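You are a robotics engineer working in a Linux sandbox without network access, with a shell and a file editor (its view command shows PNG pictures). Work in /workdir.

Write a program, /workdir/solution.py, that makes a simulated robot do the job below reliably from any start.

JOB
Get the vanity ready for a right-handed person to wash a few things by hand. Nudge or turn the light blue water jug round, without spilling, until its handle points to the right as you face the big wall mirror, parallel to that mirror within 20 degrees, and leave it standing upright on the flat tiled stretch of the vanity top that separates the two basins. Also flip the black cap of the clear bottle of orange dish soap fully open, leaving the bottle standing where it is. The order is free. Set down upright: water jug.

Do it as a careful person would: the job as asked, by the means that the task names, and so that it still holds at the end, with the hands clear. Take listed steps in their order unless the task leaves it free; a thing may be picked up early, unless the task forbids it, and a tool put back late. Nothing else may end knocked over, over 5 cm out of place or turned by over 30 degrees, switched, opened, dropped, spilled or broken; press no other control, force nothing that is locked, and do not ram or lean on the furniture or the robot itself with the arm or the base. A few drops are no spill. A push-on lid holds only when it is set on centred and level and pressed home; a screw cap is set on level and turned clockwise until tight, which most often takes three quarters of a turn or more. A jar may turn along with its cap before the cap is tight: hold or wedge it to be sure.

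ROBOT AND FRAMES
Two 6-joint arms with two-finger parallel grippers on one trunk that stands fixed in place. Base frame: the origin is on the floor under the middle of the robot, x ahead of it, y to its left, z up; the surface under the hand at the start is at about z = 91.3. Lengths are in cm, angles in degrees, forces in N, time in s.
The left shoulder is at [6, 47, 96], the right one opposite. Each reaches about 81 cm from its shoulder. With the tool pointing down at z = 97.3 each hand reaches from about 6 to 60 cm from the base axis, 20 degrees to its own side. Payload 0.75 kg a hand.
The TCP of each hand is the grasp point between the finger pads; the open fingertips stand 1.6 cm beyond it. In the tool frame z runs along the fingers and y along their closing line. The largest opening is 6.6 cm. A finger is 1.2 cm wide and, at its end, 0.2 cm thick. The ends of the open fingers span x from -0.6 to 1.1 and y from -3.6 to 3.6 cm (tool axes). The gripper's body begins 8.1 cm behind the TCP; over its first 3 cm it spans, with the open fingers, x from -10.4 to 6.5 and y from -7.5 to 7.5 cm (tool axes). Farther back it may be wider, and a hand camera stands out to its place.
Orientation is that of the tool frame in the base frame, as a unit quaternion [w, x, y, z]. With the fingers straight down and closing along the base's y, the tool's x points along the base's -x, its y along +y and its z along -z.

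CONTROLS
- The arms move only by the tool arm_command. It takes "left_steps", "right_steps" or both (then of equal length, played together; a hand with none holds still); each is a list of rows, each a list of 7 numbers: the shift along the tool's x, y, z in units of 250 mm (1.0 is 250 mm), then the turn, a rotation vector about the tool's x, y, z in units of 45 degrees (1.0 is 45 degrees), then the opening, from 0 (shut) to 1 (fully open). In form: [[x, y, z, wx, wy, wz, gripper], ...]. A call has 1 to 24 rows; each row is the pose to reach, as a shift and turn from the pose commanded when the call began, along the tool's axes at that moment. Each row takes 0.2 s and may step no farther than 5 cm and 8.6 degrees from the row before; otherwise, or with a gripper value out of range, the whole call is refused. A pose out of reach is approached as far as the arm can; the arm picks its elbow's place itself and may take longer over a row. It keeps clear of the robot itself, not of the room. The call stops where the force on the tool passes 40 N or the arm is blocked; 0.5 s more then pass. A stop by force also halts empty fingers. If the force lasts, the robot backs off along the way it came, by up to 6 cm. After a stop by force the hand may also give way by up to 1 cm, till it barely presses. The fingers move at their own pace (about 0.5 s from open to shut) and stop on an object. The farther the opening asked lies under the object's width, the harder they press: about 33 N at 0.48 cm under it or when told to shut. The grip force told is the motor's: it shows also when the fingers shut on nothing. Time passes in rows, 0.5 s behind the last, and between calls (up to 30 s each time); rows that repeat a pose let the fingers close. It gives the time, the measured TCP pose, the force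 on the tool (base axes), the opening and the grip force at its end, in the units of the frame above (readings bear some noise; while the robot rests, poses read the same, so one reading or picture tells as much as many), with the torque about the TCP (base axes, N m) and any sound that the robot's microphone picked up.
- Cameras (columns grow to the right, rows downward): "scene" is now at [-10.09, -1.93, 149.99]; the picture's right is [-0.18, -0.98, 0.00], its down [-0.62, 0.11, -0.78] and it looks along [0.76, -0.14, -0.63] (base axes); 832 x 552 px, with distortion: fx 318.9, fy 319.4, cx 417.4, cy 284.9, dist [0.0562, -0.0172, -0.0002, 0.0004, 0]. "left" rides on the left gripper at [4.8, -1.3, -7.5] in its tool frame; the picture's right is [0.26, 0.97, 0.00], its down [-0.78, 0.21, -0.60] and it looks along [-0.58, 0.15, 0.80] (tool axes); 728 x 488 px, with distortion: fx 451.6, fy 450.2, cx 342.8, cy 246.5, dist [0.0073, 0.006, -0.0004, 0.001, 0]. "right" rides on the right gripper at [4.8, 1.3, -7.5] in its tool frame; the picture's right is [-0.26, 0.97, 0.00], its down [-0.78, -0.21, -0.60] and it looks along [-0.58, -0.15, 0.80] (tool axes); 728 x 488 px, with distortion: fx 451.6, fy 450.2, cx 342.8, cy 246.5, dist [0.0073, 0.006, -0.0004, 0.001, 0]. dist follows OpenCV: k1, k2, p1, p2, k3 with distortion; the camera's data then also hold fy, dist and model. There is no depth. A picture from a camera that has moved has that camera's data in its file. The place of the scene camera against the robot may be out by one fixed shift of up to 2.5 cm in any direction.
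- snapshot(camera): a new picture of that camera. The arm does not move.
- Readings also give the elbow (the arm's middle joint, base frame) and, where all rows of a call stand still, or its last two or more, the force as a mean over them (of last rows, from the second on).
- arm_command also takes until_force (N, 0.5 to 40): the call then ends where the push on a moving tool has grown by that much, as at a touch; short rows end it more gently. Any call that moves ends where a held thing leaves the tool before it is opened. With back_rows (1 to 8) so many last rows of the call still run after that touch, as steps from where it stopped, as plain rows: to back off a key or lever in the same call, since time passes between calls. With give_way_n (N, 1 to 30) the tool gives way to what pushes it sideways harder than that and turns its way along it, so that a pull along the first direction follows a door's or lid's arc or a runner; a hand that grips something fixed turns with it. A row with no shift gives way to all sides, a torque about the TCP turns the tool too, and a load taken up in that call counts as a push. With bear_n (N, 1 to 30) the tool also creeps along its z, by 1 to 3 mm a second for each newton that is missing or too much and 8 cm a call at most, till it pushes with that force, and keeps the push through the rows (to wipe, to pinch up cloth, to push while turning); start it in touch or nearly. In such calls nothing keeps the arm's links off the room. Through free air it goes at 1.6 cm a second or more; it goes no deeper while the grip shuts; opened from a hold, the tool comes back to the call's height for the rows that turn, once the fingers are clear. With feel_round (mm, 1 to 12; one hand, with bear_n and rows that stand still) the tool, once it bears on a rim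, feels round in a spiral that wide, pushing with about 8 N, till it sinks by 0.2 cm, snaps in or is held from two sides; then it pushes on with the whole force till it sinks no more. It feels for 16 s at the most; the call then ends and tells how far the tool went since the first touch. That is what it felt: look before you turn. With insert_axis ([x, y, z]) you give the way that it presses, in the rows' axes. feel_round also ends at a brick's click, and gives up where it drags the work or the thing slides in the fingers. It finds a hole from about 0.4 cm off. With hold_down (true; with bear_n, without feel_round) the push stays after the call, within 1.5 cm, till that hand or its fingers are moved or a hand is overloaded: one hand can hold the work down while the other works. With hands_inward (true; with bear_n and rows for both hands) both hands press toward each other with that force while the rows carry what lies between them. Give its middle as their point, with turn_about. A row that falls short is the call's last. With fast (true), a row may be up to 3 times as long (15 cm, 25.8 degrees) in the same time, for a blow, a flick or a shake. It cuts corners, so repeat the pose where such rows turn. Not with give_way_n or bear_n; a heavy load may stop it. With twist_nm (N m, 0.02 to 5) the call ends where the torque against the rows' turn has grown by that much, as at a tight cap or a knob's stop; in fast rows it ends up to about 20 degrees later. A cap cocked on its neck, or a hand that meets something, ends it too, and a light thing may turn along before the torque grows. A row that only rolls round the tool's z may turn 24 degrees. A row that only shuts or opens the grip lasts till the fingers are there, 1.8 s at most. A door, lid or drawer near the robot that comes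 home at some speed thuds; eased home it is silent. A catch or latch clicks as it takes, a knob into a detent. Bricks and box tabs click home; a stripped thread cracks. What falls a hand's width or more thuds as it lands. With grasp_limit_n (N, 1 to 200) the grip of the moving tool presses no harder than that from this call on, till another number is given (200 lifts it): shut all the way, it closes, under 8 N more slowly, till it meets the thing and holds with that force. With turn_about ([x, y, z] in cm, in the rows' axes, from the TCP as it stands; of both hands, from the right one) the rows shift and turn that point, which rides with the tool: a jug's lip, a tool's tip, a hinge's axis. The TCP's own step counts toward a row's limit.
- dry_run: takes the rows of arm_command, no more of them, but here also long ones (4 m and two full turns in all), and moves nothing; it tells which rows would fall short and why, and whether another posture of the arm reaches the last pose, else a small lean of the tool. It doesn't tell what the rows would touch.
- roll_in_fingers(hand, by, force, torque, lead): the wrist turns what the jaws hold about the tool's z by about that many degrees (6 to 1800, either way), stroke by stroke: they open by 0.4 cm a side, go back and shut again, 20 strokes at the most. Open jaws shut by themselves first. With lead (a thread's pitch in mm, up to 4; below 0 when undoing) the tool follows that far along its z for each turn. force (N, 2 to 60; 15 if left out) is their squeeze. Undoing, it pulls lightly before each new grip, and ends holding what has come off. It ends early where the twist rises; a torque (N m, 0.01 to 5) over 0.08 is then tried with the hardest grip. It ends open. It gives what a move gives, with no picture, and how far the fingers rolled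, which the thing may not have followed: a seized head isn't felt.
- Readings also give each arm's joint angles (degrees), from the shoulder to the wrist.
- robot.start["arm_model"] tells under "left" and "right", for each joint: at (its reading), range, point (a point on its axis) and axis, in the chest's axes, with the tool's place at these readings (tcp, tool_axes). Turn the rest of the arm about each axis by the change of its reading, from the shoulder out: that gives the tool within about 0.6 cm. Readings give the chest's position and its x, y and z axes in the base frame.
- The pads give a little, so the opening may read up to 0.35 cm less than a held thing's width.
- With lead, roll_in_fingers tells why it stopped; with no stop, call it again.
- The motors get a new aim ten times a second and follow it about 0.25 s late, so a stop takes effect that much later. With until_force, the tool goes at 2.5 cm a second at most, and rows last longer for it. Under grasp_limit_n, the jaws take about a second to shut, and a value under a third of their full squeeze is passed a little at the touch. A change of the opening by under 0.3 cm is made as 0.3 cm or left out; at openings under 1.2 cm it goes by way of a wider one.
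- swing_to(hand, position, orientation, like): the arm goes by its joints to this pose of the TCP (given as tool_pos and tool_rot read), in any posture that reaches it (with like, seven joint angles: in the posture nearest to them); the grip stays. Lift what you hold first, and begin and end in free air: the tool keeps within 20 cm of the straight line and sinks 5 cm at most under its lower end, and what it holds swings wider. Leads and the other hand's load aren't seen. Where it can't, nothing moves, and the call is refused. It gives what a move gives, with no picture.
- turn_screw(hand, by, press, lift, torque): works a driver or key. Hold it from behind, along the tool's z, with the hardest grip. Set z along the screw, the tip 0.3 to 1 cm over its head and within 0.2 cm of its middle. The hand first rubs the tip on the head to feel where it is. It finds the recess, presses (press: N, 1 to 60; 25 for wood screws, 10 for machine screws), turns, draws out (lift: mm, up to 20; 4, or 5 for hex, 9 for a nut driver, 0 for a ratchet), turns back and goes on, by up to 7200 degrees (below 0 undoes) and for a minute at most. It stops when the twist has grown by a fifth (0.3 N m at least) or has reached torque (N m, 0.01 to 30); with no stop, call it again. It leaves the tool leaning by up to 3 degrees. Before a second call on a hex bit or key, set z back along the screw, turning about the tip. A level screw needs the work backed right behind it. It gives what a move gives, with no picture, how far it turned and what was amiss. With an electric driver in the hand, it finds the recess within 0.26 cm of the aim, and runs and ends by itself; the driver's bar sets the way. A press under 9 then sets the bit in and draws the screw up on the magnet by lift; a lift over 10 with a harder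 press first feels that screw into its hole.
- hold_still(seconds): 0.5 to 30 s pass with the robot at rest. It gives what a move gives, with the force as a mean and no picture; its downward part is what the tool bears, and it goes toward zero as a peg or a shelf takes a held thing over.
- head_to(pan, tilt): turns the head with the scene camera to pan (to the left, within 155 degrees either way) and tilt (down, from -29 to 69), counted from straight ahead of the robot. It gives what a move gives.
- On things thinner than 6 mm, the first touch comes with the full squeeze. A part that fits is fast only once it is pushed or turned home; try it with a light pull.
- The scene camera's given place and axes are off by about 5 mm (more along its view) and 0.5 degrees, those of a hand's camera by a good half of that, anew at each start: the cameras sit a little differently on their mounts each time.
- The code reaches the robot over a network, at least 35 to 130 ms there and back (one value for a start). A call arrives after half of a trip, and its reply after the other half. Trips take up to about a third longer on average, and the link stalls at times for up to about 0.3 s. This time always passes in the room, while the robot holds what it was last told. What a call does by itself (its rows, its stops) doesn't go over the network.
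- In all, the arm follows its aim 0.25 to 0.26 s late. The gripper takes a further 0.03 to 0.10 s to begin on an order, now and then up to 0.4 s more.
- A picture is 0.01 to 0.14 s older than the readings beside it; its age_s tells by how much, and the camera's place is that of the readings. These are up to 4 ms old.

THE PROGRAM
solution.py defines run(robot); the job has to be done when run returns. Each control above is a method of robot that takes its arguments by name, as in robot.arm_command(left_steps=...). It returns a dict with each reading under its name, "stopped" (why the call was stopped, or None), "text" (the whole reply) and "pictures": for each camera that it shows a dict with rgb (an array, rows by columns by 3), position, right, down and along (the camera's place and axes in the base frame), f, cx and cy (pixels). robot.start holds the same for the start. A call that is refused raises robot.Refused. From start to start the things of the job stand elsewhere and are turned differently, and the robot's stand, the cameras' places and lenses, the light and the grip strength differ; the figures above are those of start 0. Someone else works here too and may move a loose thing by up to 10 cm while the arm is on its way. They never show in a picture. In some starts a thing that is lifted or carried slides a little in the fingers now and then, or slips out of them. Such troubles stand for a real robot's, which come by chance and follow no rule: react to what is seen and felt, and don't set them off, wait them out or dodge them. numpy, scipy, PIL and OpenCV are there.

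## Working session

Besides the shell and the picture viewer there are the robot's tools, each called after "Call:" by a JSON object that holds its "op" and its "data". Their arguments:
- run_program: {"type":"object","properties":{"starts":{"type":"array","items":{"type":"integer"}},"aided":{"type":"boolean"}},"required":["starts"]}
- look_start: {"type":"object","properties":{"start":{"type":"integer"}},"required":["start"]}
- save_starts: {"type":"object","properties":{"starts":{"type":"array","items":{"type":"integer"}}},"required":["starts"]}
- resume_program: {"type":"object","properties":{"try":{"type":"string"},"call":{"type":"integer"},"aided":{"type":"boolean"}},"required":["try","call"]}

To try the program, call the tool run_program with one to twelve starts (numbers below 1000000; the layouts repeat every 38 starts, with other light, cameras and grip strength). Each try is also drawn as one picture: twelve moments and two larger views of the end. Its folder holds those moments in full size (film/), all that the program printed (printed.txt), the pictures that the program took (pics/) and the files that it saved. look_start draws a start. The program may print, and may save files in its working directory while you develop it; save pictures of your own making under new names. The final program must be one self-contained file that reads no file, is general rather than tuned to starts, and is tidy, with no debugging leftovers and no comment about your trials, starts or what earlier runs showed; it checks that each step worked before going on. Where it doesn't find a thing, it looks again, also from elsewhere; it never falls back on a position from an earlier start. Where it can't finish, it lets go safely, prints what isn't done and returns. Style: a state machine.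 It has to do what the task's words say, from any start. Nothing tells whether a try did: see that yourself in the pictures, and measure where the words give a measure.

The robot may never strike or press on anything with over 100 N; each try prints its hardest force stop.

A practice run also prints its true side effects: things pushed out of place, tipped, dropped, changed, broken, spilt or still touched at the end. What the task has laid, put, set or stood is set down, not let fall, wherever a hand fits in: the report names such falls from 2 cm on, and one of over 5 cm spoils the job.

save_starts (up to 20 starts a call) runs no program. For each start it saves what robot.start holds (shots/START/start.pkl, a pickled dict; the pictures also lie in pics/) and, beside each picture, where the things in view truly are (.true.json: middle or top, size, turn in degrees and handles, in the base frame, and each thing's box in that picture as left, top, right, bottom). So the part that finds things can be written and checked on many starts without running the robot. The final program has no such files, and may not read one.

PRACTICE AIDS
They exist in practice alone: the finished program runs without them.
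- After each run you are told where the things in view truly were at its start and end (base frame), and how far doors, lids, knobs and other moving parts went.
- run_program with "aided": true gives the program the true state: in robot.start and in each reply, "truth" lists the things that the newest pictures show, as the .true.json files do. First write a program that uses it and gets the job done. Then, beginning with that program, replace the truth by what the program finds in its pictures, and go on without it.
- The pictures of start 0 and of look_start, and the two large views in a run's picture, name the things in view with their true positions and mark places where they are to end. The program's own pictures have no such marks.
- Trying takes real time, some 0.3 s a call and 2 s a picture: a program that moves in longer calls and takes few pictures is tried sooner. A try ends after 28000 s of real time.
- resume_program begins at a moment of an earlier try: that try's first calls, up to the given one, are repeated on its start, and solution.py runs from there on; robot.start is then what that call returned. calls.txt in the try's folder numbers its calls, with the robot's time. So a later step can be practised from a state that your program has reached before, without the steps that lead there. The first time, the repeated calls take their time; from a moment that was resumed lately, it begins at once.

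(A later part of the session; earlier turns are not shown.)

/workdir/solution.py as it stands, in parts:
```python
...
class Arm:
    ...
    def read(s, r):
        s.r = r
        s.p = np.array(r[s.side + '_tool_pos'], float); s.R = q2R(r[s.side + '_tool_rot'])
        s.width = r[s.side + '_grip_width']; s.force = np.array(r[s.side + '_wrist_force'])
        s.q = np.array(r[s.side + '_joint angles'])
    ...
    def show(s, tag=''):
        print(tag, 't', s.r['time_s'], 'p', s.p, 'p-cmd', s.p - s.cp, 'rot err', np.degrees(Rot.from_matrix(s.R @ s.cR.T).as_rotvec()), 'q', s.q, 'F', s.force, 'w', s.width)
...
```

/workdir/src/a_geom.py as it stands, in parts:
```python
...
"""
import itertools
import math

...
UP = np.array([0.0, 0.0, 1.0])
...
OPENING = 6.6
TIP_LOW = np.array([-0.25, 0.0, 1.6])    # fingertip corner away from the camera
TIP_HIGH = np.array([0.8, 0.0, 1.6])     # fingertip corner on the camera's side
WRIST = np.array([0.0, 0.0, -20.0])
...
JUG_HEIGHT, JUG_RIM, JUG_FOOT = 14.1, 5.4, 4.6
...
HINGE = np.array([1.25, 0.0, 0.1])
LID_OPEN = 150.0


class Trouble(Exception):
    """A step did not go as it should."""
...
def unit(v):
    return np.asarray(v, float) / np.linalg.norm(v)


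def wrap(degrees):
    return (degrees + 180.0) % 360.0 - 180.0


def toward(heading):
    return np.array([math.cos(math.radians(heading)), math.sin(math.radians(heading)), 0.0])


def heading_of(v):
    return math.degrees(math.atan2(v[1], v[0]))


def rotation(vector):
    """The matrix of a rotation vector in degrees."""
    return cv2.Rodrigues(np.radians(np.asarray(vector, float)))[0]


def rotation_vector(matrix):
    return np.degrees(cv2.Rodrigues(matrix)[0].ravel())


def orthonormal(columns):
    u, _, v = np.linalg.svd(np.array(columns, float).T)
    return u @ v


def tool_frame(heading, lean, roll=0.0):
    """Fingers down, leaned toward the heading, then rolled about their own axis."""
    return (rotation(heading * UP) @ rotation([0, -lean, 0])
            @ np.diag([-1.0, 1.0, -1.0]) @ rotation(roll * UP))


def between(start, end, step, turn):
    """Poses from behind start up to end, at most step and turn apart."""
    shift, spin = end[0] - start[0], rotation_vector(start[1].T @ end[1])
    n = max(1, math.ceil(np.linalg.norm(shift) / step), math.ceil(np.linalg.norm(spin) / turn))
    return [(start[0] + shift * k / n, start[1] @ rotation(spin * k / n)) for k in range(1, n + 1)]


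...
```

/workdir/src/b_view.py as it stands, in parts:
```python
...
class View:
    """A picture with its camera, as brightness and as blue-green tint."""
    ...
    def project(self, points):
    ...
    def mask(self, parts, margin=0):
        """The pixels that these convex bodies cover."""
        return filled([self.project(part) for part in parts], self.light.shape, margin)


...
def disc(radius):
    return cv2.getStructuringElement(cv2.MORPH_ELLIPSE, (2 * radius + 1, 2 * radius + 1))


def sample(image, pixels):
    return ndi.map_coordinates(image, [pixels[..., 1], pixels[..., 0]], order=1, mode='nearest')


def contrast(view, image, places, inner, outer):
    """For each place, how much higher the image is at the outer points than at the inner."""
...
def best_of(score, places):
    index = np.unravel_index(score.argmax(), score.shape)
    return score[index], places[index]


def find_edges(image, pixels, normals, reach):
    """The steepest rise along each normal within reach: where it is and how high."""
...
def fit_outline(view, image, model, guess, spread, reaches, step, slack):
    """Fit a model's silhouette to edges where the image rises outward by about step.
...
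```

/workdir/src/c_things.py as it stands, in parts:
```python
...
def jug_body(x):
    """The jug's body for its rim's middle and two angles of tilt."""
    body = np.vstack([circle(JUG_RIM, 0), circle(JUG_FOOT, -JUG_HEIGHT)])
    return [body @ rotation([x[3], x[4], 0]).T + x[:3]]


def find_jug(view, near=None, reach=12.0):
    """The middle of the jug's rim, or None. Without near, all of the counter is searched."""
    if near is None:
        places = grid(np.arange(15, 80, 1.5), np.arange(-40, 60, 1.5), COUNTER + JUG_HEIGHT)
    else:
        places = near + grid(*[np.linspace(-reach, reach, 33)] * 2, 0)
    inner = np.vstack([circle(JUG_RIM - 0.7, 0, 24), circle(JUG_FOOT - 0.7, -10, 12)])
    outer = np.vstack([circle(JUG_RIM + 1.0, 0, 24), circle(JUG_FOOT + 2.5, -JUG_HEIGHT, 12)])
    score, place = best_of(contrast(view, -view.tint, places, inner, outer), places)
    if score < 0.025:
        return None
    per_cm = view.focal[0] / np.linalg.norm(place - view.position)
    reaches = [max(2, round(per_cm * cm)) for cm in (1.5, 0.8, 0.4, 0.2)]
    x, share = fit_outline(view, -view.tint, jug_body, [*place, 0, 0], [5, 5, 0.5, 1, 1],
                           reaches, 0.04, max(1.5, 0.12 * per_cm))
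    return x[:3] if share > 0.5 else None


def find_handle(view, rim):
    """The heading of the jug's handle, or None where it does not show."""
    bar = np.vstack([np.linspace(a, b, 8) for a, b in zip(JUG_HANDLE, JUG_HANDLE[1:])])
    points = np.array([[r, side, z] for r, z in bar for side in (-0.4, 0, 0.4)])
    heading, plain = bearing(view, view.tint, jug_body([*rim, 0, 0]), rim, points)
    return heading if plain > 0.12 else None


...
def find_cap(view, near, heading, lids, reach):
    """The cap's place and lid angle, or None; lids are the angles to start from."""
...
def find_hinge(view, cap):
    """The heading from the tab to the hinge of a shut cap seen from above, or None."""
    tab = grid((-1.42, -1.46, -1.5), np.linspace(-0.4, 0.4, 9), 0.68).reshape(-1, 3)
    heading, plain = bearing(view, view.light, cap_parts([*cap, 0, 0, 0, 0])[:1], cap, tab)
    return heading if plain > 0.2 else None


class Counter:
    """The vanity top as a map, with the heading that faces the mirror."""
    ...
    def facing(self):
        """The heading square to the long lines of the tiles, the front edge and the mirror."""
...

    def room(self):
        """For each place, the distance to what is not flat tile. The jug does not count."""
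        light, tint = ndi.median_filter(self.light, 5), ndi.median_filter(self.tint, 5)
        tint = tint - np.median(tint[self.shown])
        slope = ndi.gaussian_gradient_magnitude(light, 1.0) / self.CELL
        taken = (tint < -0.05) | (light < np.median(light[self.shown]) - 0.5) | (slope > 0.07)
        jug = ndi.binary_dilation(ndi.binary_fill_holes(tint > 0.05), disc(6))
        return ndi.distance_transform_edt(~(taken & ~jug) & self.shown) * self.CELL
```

View /workdir/view/a.png

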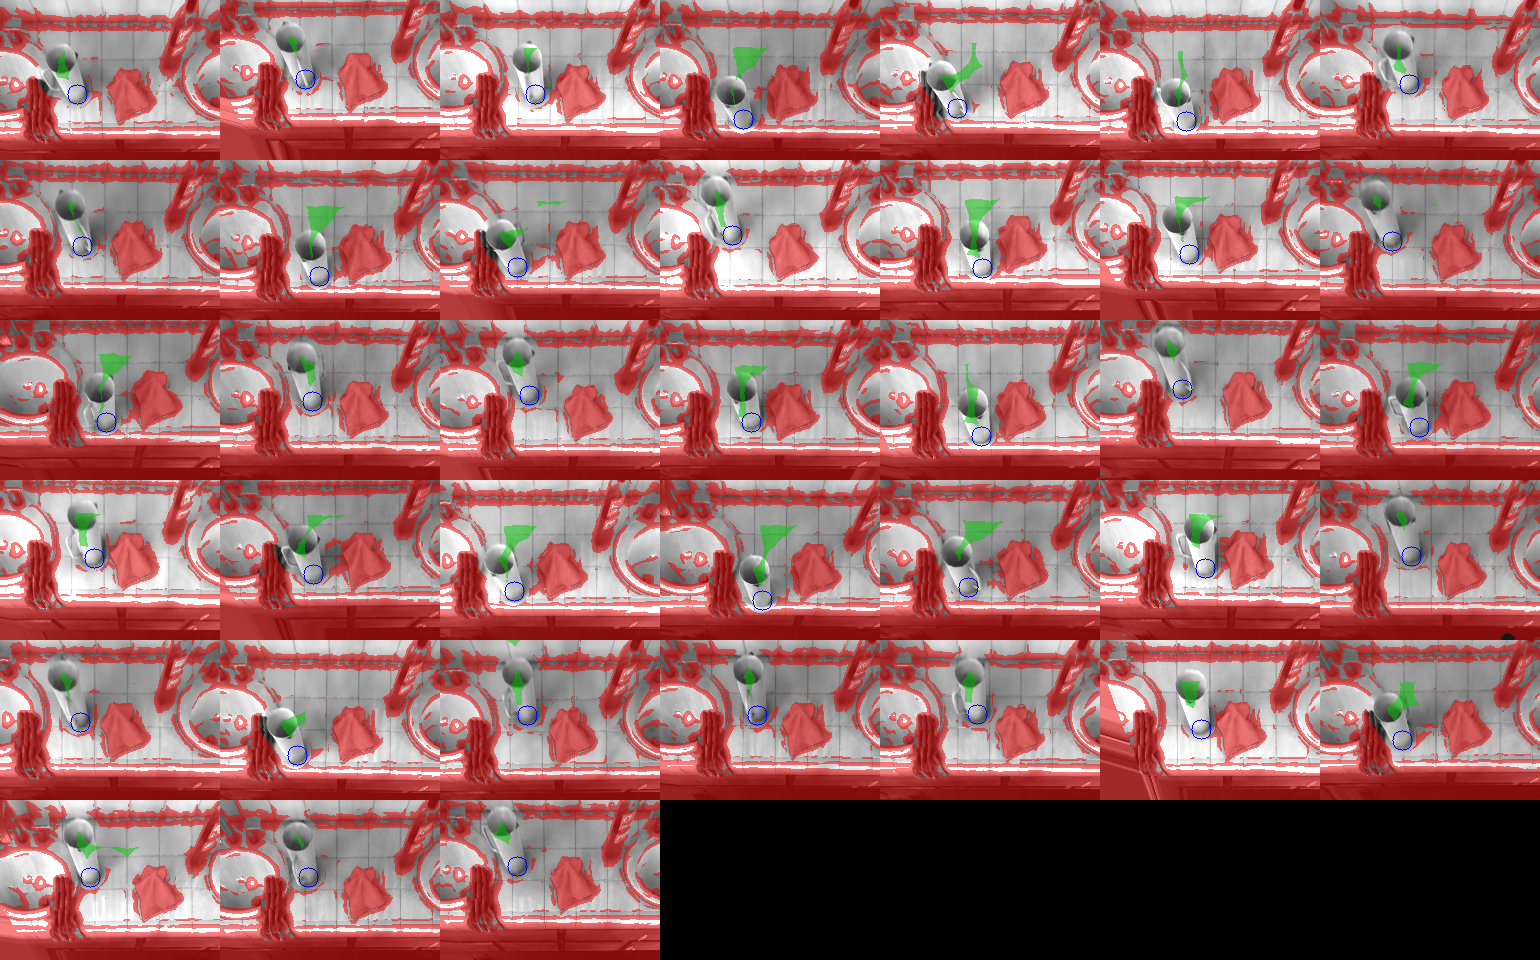

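```bash
cd /workdir/src; cat > d_arm.py <<'EOF'
# ---------------------------------------------------------------- the arms

class Arm:
    """One arm. Its joints come to rest short of their aims, so motions lead them by that lag."""

    def __init__(self, robot, side):
        self.robot, self.side = robot, side
        model = robot.start['arm_model'][side]
        chest, origin = np.array(robot.start['chest axes']).T, robot.start['chest position']
        self.moving = [i for i, axis in enumerate(model['axis']) if np.linalg.norm(axis) > 0.5]
        self.home = np.array(model['at'], float)[self.moving]
        self.limits = np.array(model['range'], float)[self.moving].T
        self.pivots = np.array(model['point'])[self.moving] @ chest.T + origin
        self.axes = [unit(chest @ model['axis'][i]) for i in self.moving]
        self.home_pose = chest @ model['tcp'] + origin, chest @ orthonormal(model['tool_axes'])
        self.shoulder = self.pivots[1]
        self.lag = {1: np.array([-0.1, -0.3, -0.45, -0.3, -0.1, -0.1]),
                    -1: np.array([0.1, 1.8, 0.65, 0.1, 0.5, 0.1])}
        self.opening = OPENING
        self.note(robot.start)
        self.aim = self.pose()
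        self.camera = HandCamera(robot.start['pictures'][side], self.home_pose, self.width)

    def note(self, reply):
        self.joints = np.array(reply[self.side + '_joint angles'], float)[self.moving]
        self.width = reply[self.side + '_grip_width']

    def forward(self, joints):
        """The tool's pose at these joint angles, and how it changes with them."""
        frame, shift, axes, pivots = np.eye(3), np.zeros(3), [], []
        for axis, pivot, change in zip(self.axes, self.pivots, joints - self.home):
            axes.append(frame @ axis)
            pivots.append(frame @ pivot + shift)
            frame = frame @ rotation(axis * change)
            shift = pivots[-1] - frame @ pivot
        place = frame @ self.home_pose[0] + shift
        jacobian = np.vstack([np.radians(np.cross(axes, place - pivots)).T, np.transpose(axes)])
        return (place, frame @ self.home_pose[1]), jacobian

    def pose(self, joints=None):
        return self.forward(self.joints if joints is None else joints)[0]

    def inverse(self, pose, joints):
        """The joint angles near these that come closest to the pose, and whether they reach it."""
        weight = np.array([1, 1, 1, 0.3, 0.3, 0.3])
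        for _ in range(40):
            (place, frame), jacobian = self.forward(joints)
            error = np.r_[pose[0] - place, rotation_vector(pose[1] @ frame.T)] * weight
            if np.linalg.norm(error) < 0.005:
                return joints, True
            jacobian = jacobian * weight[:, None]
            step = jacobian.T @ np.linalg.solve(jacobian @ jacobian.T + 1e-4 * np.eye(6), error)
            joints = np.clip(joints + step * min(1, 15 / np.abs(step).max()), *self.limits)
        return joints, False

    def stretch(self, pose):
        """How far the wrist is from the shoulder."""
        return np.linalg.norm(pose[0] + pose[1] @ WRIST - self.shoulder)

    def eased(self, pose):
        """The pose, leaned outward about the TCP as far as it takes to be within reach."""
        across = np.cross(toward(heading_of(pose[0] - self.shoulder)), UP)
        for lean in range(0, 60, 3):
            leaned = pose[0], rotation(across * lean) @ pose[1]
            if self.stretch(leaned) < MAX_STRETCH - 1:
                break
        return leaned

    def posture(self, poses):
        """Joint angles for the first pose from which all of them can be passed, or None."""
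        if max(self.stretch(pose) for pose in poses) > MAX_STRETCH:
            return None
        waist = heading_of(poses[0][0] - self.shoulder)
        for roll in sorted((-140, 0, 140), key=lambda roll: abs(roll - self.joints[5])):
            path = [np.array([waist, 0.0, 90.0, 0.0, 50.0, roll])]
            for pose in poses:
                joints, reached = self.inverse(pose, path[-1])
                margin = np.minimum(joints - self.limits[0], self.limits[1] - joints).min()
                if not reached or margin < 5 or joints[4] < 14:
                    break
                path.append(joints)
            else:
                return path[1]
        return None

    def command(self, poses):
        """Send the tool through these poses, one row each. Trouble if the robot stops."""
        for first in range(0, len(poses), 24):
            place, frame = self.aim
            part = poses[first:first + 24]
            rows = [[*(frame.T @ (p - place) / 25), *(rotation_vector(frame.T @ f) / 45),
                     self.opening / OPENING] for p, f in part]
            reply = self.robot.arm_command(**{self.side + '_steps': np.array(rows).tolist()})
            self.note(reply)
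            self.aim = self.pose() if reply['stopped'] else part[-1]
            if reply['stopped']:
                raise Trouble('the %s arm stopped: %s' % (self.side, reply['stopped']))

    def follow(self, poses, free=False):
        """Bring the tool itself through these poses. In free air the lag is measured anew."""
        start = wanted = self.joints
        passed, way = start.copy(), np.zeros(6, int)
        aims = self.inverse(self.aim, start)[0].copy()
        rows = [self.aim]
        for pose in poses:
            wanted = self.inverse(pose, wanted)[0]
            for j, change in enumerate(wanted - passed):
                if abs(change) > 0.08 or change * way[j] > 0:
                    way[j], passed[j] = np.sign(change), wanted[j]
                    aims[j] = wanted[j] - self.lag[way[j]][j]
            rows += between(rows[-1], self.pose(aims), 4.8, 8.3)
        self.command(rows[1:] + rows[-1:])
        for j in np.flatnonzero(way) if free else ():
            miss = self.joints[j] - aims[j] - self.lag[way[j]][j]
            if (self.joints[j] - start[j]) * way[j] > 0.15 or miss * way[j] < 0:
                self.lag[way[j]][j] += 0.5 * np.clip(miss, -1, 1)

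    def glide(self, pose, step=2.0, free=True):
        """Move in a straight line."""
        self.follow(between(self.pose(), pose, step, 5.0), free)

    def travel(self, joints):
        """Move by the joints, through free air."""
        start = self.joints
        distance = np.linalg.norm(self.pose(joints)[0] - self.pose()[0])
        n = max(2, math.ceil(np.abs(joints - start).max() / 6.5), math.ceil(distance / 3))
        self.follow([self.pose(start + (joints - start) * k / n) for k in range(1, n + 1)])

    def reach(self, poses):
        """Travel to the first of these poses that the arm can take."""
        for pose in poses:
            joints = self.posture([pose])
            if joints is not None:
                return self.travel(joints)
        raise Trouble('the %s arm cannot reach that far' % self.side)

    def place(self, corner, target, frame, tolerance):
        """Bring a point of the tool to the target, in as many small moves as it takes."""
        for _ in range(6):
            place, now = self.pose()
            askew = np.linalg.norm(rotation_vector(now.T @ frame))
            if np.abs(place + now @ corner - target).max() < tolerance and askew < 3:
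                return
            wanted = frame if askew > 1.5 else now
            self.glide((target - wanted @ corner, wanted), step=0.7)

    def grip(self, opening):
        """Set the fingers and give the width at which they come to rest."""
        self.opening = opening
        self.command([self.aim] * 5)
        return self.width

    def lift(self, height):
        place, frame = self.pose()
        self.follow([self.eased((place + UP * height * k / 6, frame)) for k in range(1, 7)])

    def look(self):
        picture = self.robot.snapshot(camera=self.side)['pictures'][self.side]
        return self.camera.view(picture, self.width)


EOF
cat > c2_hand.py <<'EOF'
class HandCamera:
    """A hand's camera. Where it truly sits is told by where the fingertips show."""

    def __init__(self, picture, tool, width):
        view = View(picture)
        self.position = tool[1].T @ (view.position - tool[0])
        self.axes = tool[1].T @ view.axes
        self.shift, self.certainty = np.zeros(3), 0.0
        self.view(picture, width)

    def view(self, picture, width):
        """The picture with the camera at its true place and the fingers masked."""
        view = View(picture)
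        frame = view.axes @ self.axes.T
        place = view.position - frame @ self.position
        if self.certainty < 0.9 and width > OPENING - 0.2:
            self.calibrate(view, place, frame, width)
        view.position = view.position + frame @ self.shift
        fingers = [np.array([[x + dx * back, side * (width / 2 + y + dy * back), TIP_LOW[2] - back]
                             for back in (0, 6) for y, dy in ((0, 0.05), (0.2, 0.42))
                             for x, dx in ((TIP_LOW[0], -0.37), (TIP_HIGH[0], 0.22))])
                   for side in (-1, 1)]
        view.usable = 1 - view.mask([finger @ frame.T + place for finger in fingers], 6)
        return view

    def calibrate(self, view, place, frame, width):
        """Find the shift that lays the fingers' ends and lower edges on those in the picture."""
        points, normals = [], []
        for side in (-1, 1):
            low, high = (corner + [0, side * width / 2, 0] for corner in (TIP_LOW, TIP_HIGH))
            for along, span, outward in (([-0.368, 0.104 * side, -1], (0.2, 3), [-1, 0, 0]),
                                         (high - low, (0.15, 0.8), [0, 0, 1])):
                line = (low + np.outer(np.linspace(*span, 16), along)) @ frame.T + place
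                pixels, beside = view.project(line), view.project(line + 0.1 * frame @ outward)
                normal = unit((pixels[-1] - pixels[0])[::-1] * [1, -1])
                points.append(line)
                normals += [normal * np.sign(normal @ (beside[0] - pixels[0]))] * 16
        points, normals = np.vstack(points), np.array(normals)
        shifts = np.mgrid[-1:1.01:0.06, -1:1.01:0.06, -1:1.01:0.2].reshape(3, -1).T @ view.axes.T
        pixels = view.project(points - shifts[:, None])
        down, right = np.gradient(ndi.gaussian_filter(view.light, 2.0))
        rise = sample(right, pixels) * normals[:, 0] + sample(down, pixels) * normals[:, 1]
        shift = shifts[np.minimum(rise, 0.12).mean(1).argmax()]
        for reach in (5, 3, 2):
            edges, rise = find_edges(view.light, view.project(points - shift), normals, reach)

            def misses(shift):
                miss = ((view.project(points - shift) - edges) * normals).sum(1)
                return np.clip(rise / 0.3, 0, 1) * miss

            shift = least_squares(misses, shift, loss='soft_l1', f_scale=0.5).x
        certainty = ((np.abs(misses(shift)) < 1.2) & (rise > 0.1)).mean()
        if certainty > max(self.certainty, 0.6):
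            self.shift, self.certainty = frame.T @ shift, certainty

    def pose_at(self, position, frame):
        """The tool pose that puts the camera here."""
        return position - frame @ self.position, frame

    def pose_facing(self, target, distance, frame):
        """The tool pose from which the camera looks straight at the target."""
        return self.pose_at(target - distance * frame @ self.axes[:, 2], frame)


EOF
cat > e_job.py <<'EOF'
# ---------------------------------------------------------------- the job

class State(enum.Enum):
    FIND_JUG = enum.auto()
    INSPECT_JUG = enum.auto()
    GRIP_JUG = enum.auto()
    TURN_JUG = enum.auto()
    FIND_BOTTLE = enum.auto()
    INSPECT_CAP = enum.auto()
    GRIP_LID = enum.auto()
    LEVER_LID = enum.auto()
    PUSH_LID = enum.auto()
    CHECK_LID = enum.auto()
    CHOOSE = enum.auto()
    REVIEW = enum.auto()
    END = enum.auto()


class Part:
    """One of the job's two parts, with the arm that does it."""

    def __init__(self, name, arm, first):
        self.name, self.arm, self.first = name, arm, first
        self.done, self.tries = False, 0

    def count_try(self):
        self.tries += 1
        if self.tries > MAX_TRIES:
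            raise Trouble('too many tries')


class Job:
    """The state machine: each state is the method of its name and gives the next state."""

    def __init__(self, robot):
        self.robot = robot
        self.left, self.right = Arm(robot, 'left'), Arm(robot, 'right')
        self.parts = [Part('turning the jug', self.left, State.FIND_JUG),
                      Part('opening the cap', self.right, State.FIND_BOTTLE)]
        self.part = None
        self.goal = None        # the heading that the handle is to have
        self.rim = self.handle = self.stroke = None
        self.cap = self.hinge = self.lid = self.lever = None

    def run(self):
        state = State.CHOOSE
        while state is not State.END:
            try:
                state = getattr(self, state.name.lower())()
            except (Trouble, self.robot.Refused) as trouble:
                print('%s: %s' % (state.name, trouble))
                self.let_go()
                state = State.END if state is State.REVIEW else State.CHOOSE
        for part in self.parts:
            print('%s: %s' % ('Done' if part.done else 'NOT done', part.name))

    def choose(self):
        """Take up a part that is still open."""
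        for part in self.parts:
            if not part.done and part.tries < MAX_TRIES:
                self.part = part
                return part.first
        return State.REVIEW

    def finish(self):
        self.part.done = True
        self.part.arm.travel(self.part.arm.home)
        return State.CHOOSE

    def let_go(self):
        """Open the working hand, raise it clear and take it home."""
        arm = self.part.arm
        for step in (lambda: arm.grip(OPENING), lambda: arm.lift(8), lambda: arm.travel(arm.home)):
            try:
                step()
            except (Trouble, self.robot.Refused) as trouble:
                print('Letting go: %s' % trouble)

    def search(self, find, name):
        """Look for a thing with the scene camera, turning the head while it is not found."""
        for head in (None, (0, 42), (25, 45), (-25, 40), (0, 55)):
            if head:
                self.robot.head_to(pan=head[0], tilt=head[1])
            view = View(self.robot.snapshot(camera='scene')['pictures']['scene'])
            place = find(view)
            if place is not None:
                return view, place
        raise Trouble('%s is not in sight' % name)

    def review(self):
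        """With both hands away, see that what was done still holds."""
        jug, cap = self.parts
        if jug.done:
            jug.done = False
            view, rim = self.search(find_jug, 'the jug')
            handle = find_handle(view, rim)
            jug.done = handle is not None and abs(wrap(handle - self.goal)) < 16
            if not jug.done:
                return State.CHOOSE
        if cap.done:
            cap.done = False
            self.search(find_bottle, 'the upright bottle')
            cap.done = True
        return State.END

    # The jug.

    def find_jug(self):
        """Find the jug and the mirror, and hold the left camera over the jug."""
        self.part.count_try()
        view, self.rim = self.search(find_jug, 'the jug')
        if self.goal is None:
            self.goal = Counter(view).facing() - 90
        self.hover()
        return State.INSPECT_JUG

    def hover(self):
        outward = heading_of(self.rim - self.left.shoulder)
        side = 1 if self.left.joints[5] > 0 else -1
        self.left.reach(
            self.left.camera.pose_facing(self.rim, 26, tool_frame(outward + swerve, lean, 180))
            for lean in (40, 48, 56, 64) for swerve in (25 * side, -25 * side))

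    def inspect_jug(self):
        """Measure the handle's heading and the room round the jug; plan what is left to do."""
        view = self.left.look()
        self.rim = find_jug(view, self.rim, 8)
        if self.rim is None:
            raise Trouble('the jug is not under the hand')
        self.handle = find_handle(view, self.rim)
        if self.handle is None:
            raise Trouble('the handle does not show')
        scene, rim = self.search(find_jug, 'the jug')
        if np.linalg.norm((rim - self.rim)[:2]) > 6:
            raise Trouble('the jug has moved')
        counter, turn = Counter(scene), wrap(self.goal - self.handle)
        shifts, room = counter.room(scene, rim)
        here = room.flat[np.linalg.norm(shifts, axis=-1).argmin()]
        print('The handle is %.0f degrees off, with %.0f cm of room round the jug' % (turn, here))
        if abs(turn) < 9 and (here > 6.5 or self.part.tries > 3):
            return self.finish()
        self.stroke = self.plan_stroke(turn, shifts, room)
        return State.GRIP_JUG

    def plan_stroke(self, turn, shifts, room):
        """Choose a slide to a roomy place, the shortest that lets the arm make the turn."""
        distance = np.linalg.norm((self.rim + shifts - self.left.shoulder)[..., :2], axis=-1)
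        cost = np.linalg.norm(shifts, axis=-1) + 2.5 * np.maximum(0, 11 - room) + 99 * (room < 6)
        for limit, share, steepest in ((54, 1, 24), (49, 1, 36), (49, 0.5, 36), (49, 0, 48)):
            _, slide = best_of(-cost - 2.0 * np.maximum(0, distance - limit), shifts)
            for lean in sorted(range(-steepest, steepest + 1, 12), key=abs):
                for hold in (90, -90, 70, -70, 110, -110, 50, -50, 130, -130):
                    for side in (90, -90):
                        stroke = Stroke(self.handle + hold, side, lean, slide, turn * share)
                        if stroke.posture(self.left, self.rim) is not None:
                            return stroke
        raise Trouble('the jug is out of reach')

    def grip_jug(self):
        """Take the jug's wall from above, with one finger inside and one outside."""
        arm, stroke = self.left, self.stroke
        arm.travel(stroke.posture(arm, self.rim))
        rim = find_jug(arm.look(), self.rim, 4)
        if rim is None or np.linalg.norm(rim - self.rim) > 3.5:
            raise Trouble('the jug is not where it was')
        self.rim = rim
        arm.follow(stroke.approach(arm, rim), free=True)
        if not 0.05 < arm.grip(0) < 1.5:
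            raise Trouble('the fingers did not close on the jug')
        return State.TURN_JUG

    def turn_jug(self):
        """Slide and turn the jug, pressing down a little so that it stays flat on the tiles."""
        self.part.count_try()
        self.left.follow(self.stroke.poses(self.rim - 0.8 * UP))
        self.left.grip(OPENING)
        self.left.lift(8)
        self.rim = self.rim + self.stroke.slide
        self.hover()
        return State.INSPECT_JUG

    # The cap.

    def find_bottle(self):
        """Find the bottle, then its cap from nearby, then the way in which the lid swings."""
        self.part.count_try()
        arm = self.right
        _, self.cap = self.search(find_bottle, 'the bottle')
        outward = heading_of(self.cap - arm.shoulder)
        swerve = (15, 25, 10)[self.part.tries % 3]
        arm.reach(arm.camera.pose_facing(self.cap, 18, tool_frame(outward + swerve, lean, 180))
                  for lean in (58, 66, 74))
        known = self.hinge is not None
        self.see_cap(LID_ANGLES if known else (0,), 7, self.hinge if known else outward)
        if not known:
            arm.reach(arm.camera.pose_at(self.cap + 13.5 * UP + beyond * toward(outward),
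                                         tool_frame(outward + swerve, lean, 180))
                      for beyond in (1.5, 0.5, -0.5, -2) for lean in (42, 48, 54, 58))
            self.hinge = find_hinge(self.see_cap((0,), 3.5, outward), self.cap)
            if self.hinge is None:
                raise Trouble("the lid's tab does not show")
        return State.GRIP_LID if self.lid < LID_AJAR else State.INSPECT_CAP

    def see_cap(self, lids, reach, heading=None):
        """Measure the cap's place and the lid's angle with the right camera."""
        view = self.right.look()
        seen = find_cap(view, self.cap, self.hinge if heading is None else heading, lids, reach)
        if seen is None:
            raise Trouble('the cap is not where it was')
        self.cap, self.lid = seen
        return view

    def grip_lid(self):
        """Rest the fingers on the collar on both sides of the lid, and pinch the lid."""
        arm = self.right
        self.lever = lever = plan_lever(arm, self.cap, self.hinge)
        arm.travel(lever.posture(arm, self.cap))
        for height, reach, tolerance in ((1.3, 3.5, 0.3), (0.35, 1.5, 0.12)):
            self.see_cap((self.lid,), reach)
            arm.place(TIP_LOW, lever.corner(self.cap, height), lever.frame, tolerance)
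        arm.grip(2.35)
        place, frame = arm.pose()
        arm.glide((place - (0.3 + PRESS) * UP, frame), step=0.3, free=False)
        if not 1.7 < arm.grip(0) < 2.3:
            raise Trouble('the fingers did not close on the lid')
        lever.start = np.r_[place[:2], arm.pose()[0][2]], frame
        return State.LEVER_LID

    def lever_lid(self):
        """Rock the hand over the collar's far edge, which draws the lid out of its catch."""
        self.part.count_try()
        arm = self.right
        arm.follow([(place - PRESS * UP, frame)
                    for place, frame in self.lever.poses(self.cap, self.lever.start)])
        place, frame = arm.pose()
        arm.glide((place + 0.1 * UP, frame), free=False)
        arm.grip(OPENING)
        return State.INSPECT_CAP

    def inspect_cap(self):
        """See from the front how far the lid has come."""
        arm = self.right
        self.push = plan_push(arm, self.cap, self.hinge)
        arm.travel(self.push.posture(arm, self.cap))
        self.see_cap(LID_ANGLES, 3)
        print('The lid stands at %.0f degrees' % self.lid)
        return State.GRIP_LID if self.lid < LID_AJAR else State.PUSH_LID

    def push_lid(self):
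        """Slip the shut fingertips under the lid and sweep it round to its stop."""
        arm, push = self.right, self.push
        front = push.front(self.cap)
        arm.place(TIP_HIGH, front, push.frame, 0.5)
        arm.grip(0)
        arm.place(TIP_HIGH, front, push.frame, 0.15)
        arm.follow(push.poses(self.cap))
        place, frame = arm.pose()
        arm.glide((place + 3 * UP - 3 * toward(self.hinge), frame), step=1)
        arm.grip(OPENING)
        return State.CHECK_LID

    def check_lid(self):
        """Measure the lid's angle from the side."""
        arm = self.right
        middle = self.cap + 1.3 * toward(self.hinge)
        arm.reach(arm.camera.pose_facing(middle, 15, tool_frame(self.hinge + swerve, lean, 180))
                  for swerve in (65, 55, 45, -55, 35, -45, -35) for lean in (80, 70))
        self.see_cap(LID_ANGLES, 3.5)
        print('The lid stands at %.0f degrees' % self.lid)
        if self.lid > LID_OPEN - 8:
            return self.finish()
        self.part.count_try()
        return State.INSPECT_CAP


def run(robot):
    Job(robot).run()
EOF
cat > d2_moves.py <<'EOF'
# ---------------------------------------------------------------- the motions

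class Stroke:
    """A slide and then a turn of the jug, held by its wall at the heading `hold` from its axis."""

    PAD = np.array([0.2, 0.0, -1.2])     # the point of the tool that comes just under the rim

    def __init__(self, hold, side, lean, slide, turn):
        self.hold, self.side, self.lean, self.slide, self.turn = hold, side, lean, slide, turn

    def pose(self, rim, hold):
        frame = tool_frame(hold + self.side, self.lean)
        return rim + (JUG_RIM - 0.25) * toward(hold) - 0.3 * UP - frame @ self.PAD, frame

    def approach(self, arm, rim):
        return [arm.eased(self.pose(rim + height * UP, self.hold)) for height in range(7, 0, -1)
                ] + [self.pose(rim, self.hold)]

    def poses(self, rim, step=0.6, turn=4.5):
        slides = np.linspace(0, 1, 2 + int(np.linalg.norm(self.slide) / step))
        turns = np.linspace(0, self.turn, 2 + int(abs(self.turn) / turn))
        return ([self.pose(rim + k * self.slide, self.hold) for k in slides]
                + [self.pose(rim + self.slide, self.hold + angle) for angle in turns])

    def posture(self, arm, rim):
        poses = self.poses(rim, 5, 20)
        if max(arm.stretch(pose) for pose in poses) > MAX_STRETCH - 1:
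            return None
        return arm.posture(self.approach(arm, rim)[:1] + poses)


class Lever:
    """The fingers lie across the collar, tips past its far edge, and rock over that edge."""

    def __init__(self, hinge, skew, lean, stroke):
        self.back, self.ahead, self.stroke = toward(hinge), toward(hinge + skew), stroke
        self.frame = tool_frame(hinge + skew, lean, 180)
        self.start = None

    def corner(self, cap, height):
        return cap + 1.3 * self.ahead + height * UP

    def pose(self, cap, height):
        return self.corner(cap, height) - self.frame @ TIP_LOW, self.frame

    def poses(self, cap, start, turn=2):
        place, frame = start
        edge = cap + self.back
        rocks = [rotation(np.cross(UP, self.back) * angle)
                 for angle in np.linspace(0, self.stroke, 1 + self.stroke // turn)]
        return [(edge + rock @ (place - edge), rock @ frame) for rock in rocks]

    def posture(self, arm, cap):
        above = self.pose(cap - 3 * self.ahead, 4)
        return arm.posture([above] + self.poses(cap, self.pose(cap, 0), 8))


class Push:
    """The shut fingertips go in under the raised lid and round its hinge, a little past its stop."""

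    def __init__(self, hinge, skew, lean):
        self.back = toward(hinge)
        self.frame = tool_frame(hinge + skew, lean, 180)

    def front(self, cap):
        return cap - 2.6 * self.back + 1.1 * UP

    def poses(self, cap, turn=7):
        hinge = cap + HINGE[0] * self.back + HINGE[2] * UP
        poses = []
        for angle in np.linspace(30, LID_OPEN + 8, 128 // turn):
            point = hinge + 2.0 * rotation(np.cross(UP, self.back) * angle) @ -self.back
            corner = TIP_HIGH + (TIP_LOW - TIP_HIGH) * np.clip((angle - 90) / 60, 0, 1)
            poses.append((point - self.frame @ corner, self.frame))
        start = self.front(cap) - self.frame @ TIP_HIGH, self.frame
        return between(start, poses[0], 0.4, 5) + poses[1:]

    def posture(self, arm, cap):
        above = cap - 2 * self.back + 4 * UP, self.frame
        return arm.posture([above] + self.poses(cap, 40))


def plan_lever(arm, cap, hinge):
    for stroke, lean in ((34, 64), (32, 66), (28, 66), (22, 68), (16, 68)):
        for skew in SKEWS:
            lever = Lever(hinge, skew, lean, stroke)
            if lever.posture(arm, cap) is not None:
                return lever
    raise Trouble('the lid is out of reach')


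def plan_push(arm, cap, hinge):
    for lean in (48, 54, 60, 66):
        for skew in SKEWS:
            push = Push(hinge, skew, lean)
            if push.posture(arm, cap) is not None:
                return push
    raise Trouble('the lid is out of reach')


EOF
python3 - <<'EOF'
s=open('a_geom.py').read()
s=s.replace("import itertools\n","import enum\nimport itertools\n")
s=s.replace("LID_OPEN = 150.0\n","""LID_AJAR, LID_OPEN = 22.0, 150.0
LID_ANGLES = (0, 30, 60, 90, 120, 150)

MAX_STRETCH = 59.3      # from the shoulder to the wrist
PRESS = 1.5             # how far under the collar the hand aims, to hold the bottle down
SKEWS = (0, 4, 8, 12, 16, -4, -8, -12, -16, 20, -20)
MAX_TRIES = 8
""")
open('a_geom.py','w').write(s)
s=open('c_things.py').read()
a=s.index("    def room(self)")
s=s[:a]+'''    def room(self, view, rim):
        """Shifts of the jug, and for each its distance from what is not flat tile."""
        light, tint = ndi.median_filter(self.light, 5), ndi.median_filter(self.tint, 5)
        tint = tint - np.median(tint[self.shown])
        shifts = (self.places - rim) * [1, 1, 0]
        body = view.mask(jug_body([*rim, 0, 0]), 2).astype('float32')
        jug = (sample(body, view.project(self.places)) > 0.5) | (tint > 0.05)
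        shaded = ndi.binary_dilation(jug, disc(5)) | (np.linalg.norm(shifts, axis=-1) < 10)
        cloth = (tint < -0.05) | (light < np.median(light[self.shown]) - 0.7)
        uneven = ndi.gaussian_gradient_magnitude(light, 1.0) / self.CELL > 0.08
        taken = ndi.binary_opening((cloth & ~jug) | (uneven & ~shaded), np.ones((2, 2)))
        return shifts, ndi.distance_transform_edt(~taken & self.shown) * self.CELL


'''
s=s.replace("""    score, place = best_of(contrast(view, -view.tint, places, inner, outer), places)
""","""    bluish = np.maximum(view.tint, np.percentile(view.tint, 35))
    score, place = best_of(contrast(view, -bluish, places, inner, outer), places)
""").replace("fit_outline(view, -view.tint, jug_body","fit_outline(view, -bluish, jug_body")
open('c_things.py','w').write(s)
EOF
cat > /workdir/dev/build.sh <<'EOF'
#!/bin/bash
cd /workdir/src; cat a_geom.py b_view.py c_things.py c2_hand.py d_arm.py d2_moves.py e_job.py > /workdir/dev/sol.py
cp /workdir/dev/sol.py /workdir/solution.py
for f in "$@"; do cat /workdir/dev/$f >> /workdir/solution.py; done
EOF
chmod +x /workdir/dev/build.sh; /workdir/dev/build.sh; cd /workdir/dev; cat > tv2.py <<'EOF'
import json,pickle,time,sys
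import sol; from sol import *
from PIL import Image
np.set_printoptions(precision=2,suppress=True)
class R: pass
for s in range(38):
    r=R(); r.start=pickle.load(open(f'/workdir/shots/{s}/start.pkl','rb')); t0=time.time()
    A=[Arm(r,k) for k in ('left','right')]
    print(s,*[f'{a.camera.position} {a.camera.axes[:,2]} shift {a.camera.shift} {a.camera.certainty:.2f} |' for a in A],round(time.time()-t0,1))
EOF
python3 tv2.py
```

```text
0 [ 4.88 -1.28 -7.4 ] [-0.58  0.15  0.8 ] shift [-0.09  0.04 -0.17] 0.98 | [ 4.75  1.25 -7.54] [-0.58 -0.15  0.8 ] shift [-0.24 -0.17  0.11] 1.00 | 0.9
1 [ 4.84 -1.21 -7.36] [-0.58  0.15  0.8 ] shift [ 0.08 -0.16  0.14] 1.00 | [ 4.84  1.21 -7.51] [-0.58 -0.15  0.8 ] shift [-0.05 -0.07  0.21] 1.00 | 0.8
2 [ 4.81 -1.2  -7.4 ] [-0.58  0.15  0.8 ] shift [-0.13 -0.11  0.27] 1.00 | [ 4.87  1.21 -7.51] [-0.58 -0.15  0.8 ] shift [-0.18 -0.33  0.  ] 0.95 | 0.8
3 [ 4.86 -1.21 -7.38] [-0.58  0.15  0.8 ] shift [ 0.26 -0.07 -0.14] 0.98 | [ 4.84  1.23 -7.51] [-0.58 -0.15  0.8 ] shift [-0.04 -0.02  0.24] 1.00 | 0.8
4 [ 4.77 -1.26 -7.38] [-0.58  0.15  0.8 ] shift [ 0.19 -0.18 -0.83] 1.00 | [ 4.91  1.27 -7.52] [-0.58 -0.15  0.8 ] shift [-0.33 -0.25  0.31] 1.00 | 0.8
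5 [ 4.86 -1.33 -7.4 ] [-0.58  0.15  0.8 ] shift [-0.3   0.08 -0.  ] 0.97 | [ 4.75  1.3  -7.52] [-0.58 -0.15  0.8 ] shift [0.29 0.22 0.17] 1.00 | 0.9
6 [ 4.74 -1.26 -7.4 ] [-0.58  0.15  0.8 ] shift [-0.38  0.13  0.37] 1.00 | [ 4.87  1.31 -7.53] [-0.58 -0.15  0.8 ] shift [-0.32 -0.    0.19] 1.00 | 0.9
7 [ 4.76 -1.34 -7.39] [-0.58  0.15  0.8 ] shift [-0.57  0.19  0.03] 0.83 | [ 4.85  1.36 -7.54] [-0.58 -0.15  0.8 ] shift [-0.13  0.1  -0.06] 1.00 | 0.8
8 [ 4.88 -1.27 -7.38] [-0.58  0.15  0.8 ] shift [-0.3  -0.31  0.6 ] 1.00 | [ 4.74  1.24 -7.55] [-0.58 -0.15  0.8 ] shift [ 0.5  -0.09 -0.08] 1.00 | 0.9
9 [ 4.85 -1.24 -7.41] [-0.58  0.15  0.8 ] shift [ 0.09  0.5  -0.2 ] 1.00 | [ 4.83  1.2  -7.53] [-0.58 -0.15  0.8 ] shift [-0.5  -0.03  0.13] 1.00 | 0.9
10 [ 4.85 -1.19 -7.39] [-0.58  0.15  0.8 ] shift [ 0.11  0.11 -0.07] 0.95 | [ 4.83  1.22 -7.53] [-0.58 -0.15  0.8 ] shift [ 0.19  0.01 -0.26] 1.00 | 0.7
11 [ 4.81 -1.23 -7.44] [-0.58  0.15  0.8 ] shift [ 0.29  0.22 -0.55] 1.00 | [ 4.86  1.25 -7.53] [-0.58 -0.15  0.8 ] shift [ 0.38  0.35 -0.25] 1.00 | 0.6
12 [ 4.88 -1.27 -7.4 ] [-0.58  0.15  0.8 ] shift [-0.19 -0.01 -0.17] 0.98 | [ 4.84  1.22 -7.5 ] [-0.58 -0.15  0.8 ] shift [-0.53  0.14 -0.12] 0.98 | 0.6
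13 [ 4.75 -1.32 -7.3 ] [-0.58  0.15  0.8 ] shift [ 0.6  -0.38 -0.6 ] 1.00 | [ 4.81  1.37 -7.55] [-0.58 -0.15  0.8 ] shift [-0.17 -0.09 -0.28] 1.00 | 0.7
14 [ 4.76 -1.3  -7.39] [-0.58  0.15  0.8 ] shift [-0.39  0.11  0.07] 1.00 | [ 4.86  1.35 -7.56] [-0.58 -0.15  0.8 ] shift [0.19 0.21 0.04] 1.00 | 0.8
15 [ 4.74 -1.21 -7.37] [-0.58  0.15  0.8 ] shift [-0.17 -0.19 -0.17] 0.98 | [ 4.89  1.23 -7.53] [-0.58 -0.15  0.8 ] shift [-0.14  0.12  0.21] 1.00 | 0.7
16 [ 4.81 -1.33 -7.38] [-0.58  0.15  0.8 ] shift [ 0.24  0.17 -0.19] 1.00 | [ 4.82  1.36 -7.53] [-0.58 -0.15  0.8 ] shift [ 0.08  0.13 -0.17] 0.91 | 0.6
17 [ 4.76 -1.21 -7.35] [-0.58  0.15  0.8 ] shift [-0.21 -0.17 -0.24] 0.97 | [ 4.9   1.27 -7.53] [-0.58 -0.15  0.8 ] shift [-0.43  0.    0.37] 1.00 | 0.6
18 [ 4.79 -1.19 -7.37] [-0.58  0.15  0.8 ] shift [-0.01 -0.21  0.21] 1.00 | [ 4.91  1.25 -7.51] [-0.58 -0.15  0.8 ] shift [ 0.1  -0.05  0.01] 1.00 | 0.6
19 [ 4.79 -1.31 -7.38] [-0.58  0.15  0.8 ] shift [-0.3   0.13  0.11] 1.00 | [ 4.88  1.33 -7.49] [-0.58 -0.15  0.8 ] shift [ 0.06 -0.02 -0.1 ] 1.00 | 0.5
20 [ 4.77 -1.28 -7.38] [-0.58  0.15  0.8 ] shift [-0.28 -0.19 -0.02] 1.00 | [ 4.87  1.35 -7.52] [-0.58 -0.15  0.8 ] shift [ 0.41  0.11 -0.19] 0.97 | 0.6
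21 [ 4.86 -1.34 -7.38] [-0.58  0.15  0.8 ] shift [-0.23 -0.14 -0.05] 0.72 | [ 4.75  1.33 -7.55] [-0.58 -0.15  0.8 ] shift [-0.09 -0.11 -0.11] 1.00 | 0.6
22 [ 4.8  -1.31 -7.39] [-0.58  0.15  0.8 ] shift [-0.14  0.41 -0.18] 0.98 | [ 4.86  1.35 -7.53] [-0.58 -0.15  0.8 ] shift [-0.27 -0.08  0.26] 1.00 | 0.6
23 [ 4.76 -1.25 -7.37] [-0.58  0.15  0.8 ] shift [-0.16  0.18  0.34] 1.00 | [ 4.88  1.26 -7.5 ] [-0.58 -0.15  0.8 ] shift [ 0.04  0.23 -0.15] 1.00 | 0.7
24 [ 4.74 -1.31 -7.36] [-0.58  0.15  0.8 ] shift [-0.15  0.46  0.25] 0.94 | [ 4.88  1.33 -7.53] [-0.58 -0.15  0.8 ] shift [-0.15 -0.02 -0.07] 0.95 | 0.6
25 [ 4.78 -1.22 -7.38] [-0.58  0.15  0.8 ] shift [-0.5  -0.03  0.11] 1.00 | [ 4.85  1.23 -7.51] [-0.58 -0.15  0.8 ] shift [-0.65  0.03  0.28] 1.00 | 0.6
26 [ 4.81 -1.31 -7.4 ] [-0.58  0.15  0.8 ] shift [ 0.14 -0.15 -0.75] 1.00 | [ 4.84  1.34 -7.52] [-0.58 -0.15  0.8 ] shift [-0.32 -0.2  -0.11] 1.00 | 0.5
27 [ 4.79 -1.22 -7.37] [-0.58  0.15  0.8 ] shift [-0.   0.1  0. ] 1.00 | [ 4.92  1.23 -7.52] [-0.58 -0.15  0.8 ] shift [-0.11  0.15 -0.48] 0.98 | 0.6
28 [ 4.82 -1.3  -7.38] [-0.58  0.15  0.8 ] shift [0.11 0.21 0.06] 1.00 | [ 4.78  1.35 -7.53] [-0.58 -0.15  0.8 ] shift [-0.08  0.01  0.18] 1.00 | 0.6
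29 [ 4.82 -1.35 -7.38] [-0.58  0.15  0.8 ] shift [ 0.12  0.27 -0.29] 1.00 | [ 4.76  1.34 -7.57] [-0.58 -0.15  0.8 ] shift [0.34 0.03 0.15] 1.00 | 1.0
30 [ 4.89 -1.26 -7.36] [-0.58  0.15  0.8 ] shift [-0.04  0.04 -0.01] 0.94 | [ 4.77  1.22 -7.53] [-0.58 -0.15  0.8 ] shift [-0.04  0.11  0.37] 0.84 | 0.9
31 [ 4.79 -1.26 -7.38] [-0.58  0.15  0.8 ] shift [-0.03 -0.12  0.11] 1.00 | [ 4.9   1.3  -7.52] [-0.58 -0.15  0.8 ] shift [-0.33 -0.06 -0.16] 0.98 | 0.7
32 [ 4.84 -1.21 -7.4 ] [-0.58  0.15  0.8 ] shift [-0.08  0.07 -0.15] 0.97 | [ 4.86  1.24 -7.5 ] [-0.58 -0.15  0.8 ] shift [ 0.38  0.12 -0.59] 1.00 | 0.8
33 [ 4.83 -1.22 -7.34] [-0.58  0.15  0.8 ] shift [-0.07 -0.14  0.1 ] 1.00 | [ 4.83  1.21 -7.52] [-0.58 -0.15  0.8 ] shift [-0.14 -0.06 -0.21] 1.00 | 0.8
34 [ 4.77 -1.29 -7.35] [-0.58  0.15  0.8 ] shift [-0.4   0.22  0.12] 1.00 | [ 4.89  1.33 -7.54] [-0.58 -0.15  0.8 ] shift [-0.47 -0.42  0.38] 1.00 | 0.9
35 [ 4.8  -1.34 -7.39] [-0.58  0.15  0.8 ] shift [-0.05  0.31  0.13] 1.00 | [ 4.8   1.34 -7.52] [-0.58 -0.15  0.8 ] shift [-0.04 -0.05 -0.11] 1.00 | 0.9
36 [ 4.81 -1.32 -7.41] [-0.58  0.15  0.8 ] shift [-0.36  0.01 -0.08] 1.00 | [ 4.82  1.31 -7.53] [-0.58 -0.15  0.8 ] shift [0.12 0.1  0.1 ] 0.98 | 0.9
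37 [ 4.82 -1.34 -7.4 ] [-0.58  0.15  0.8 ] shift [-0.35 -0.08 -0.  ] 0.77 | [ 4.78  1.34 -7.52] [-0.58 -0.15  0.8 ] shift [0.35 0.1  0.03] 1.00 | 0.9
```

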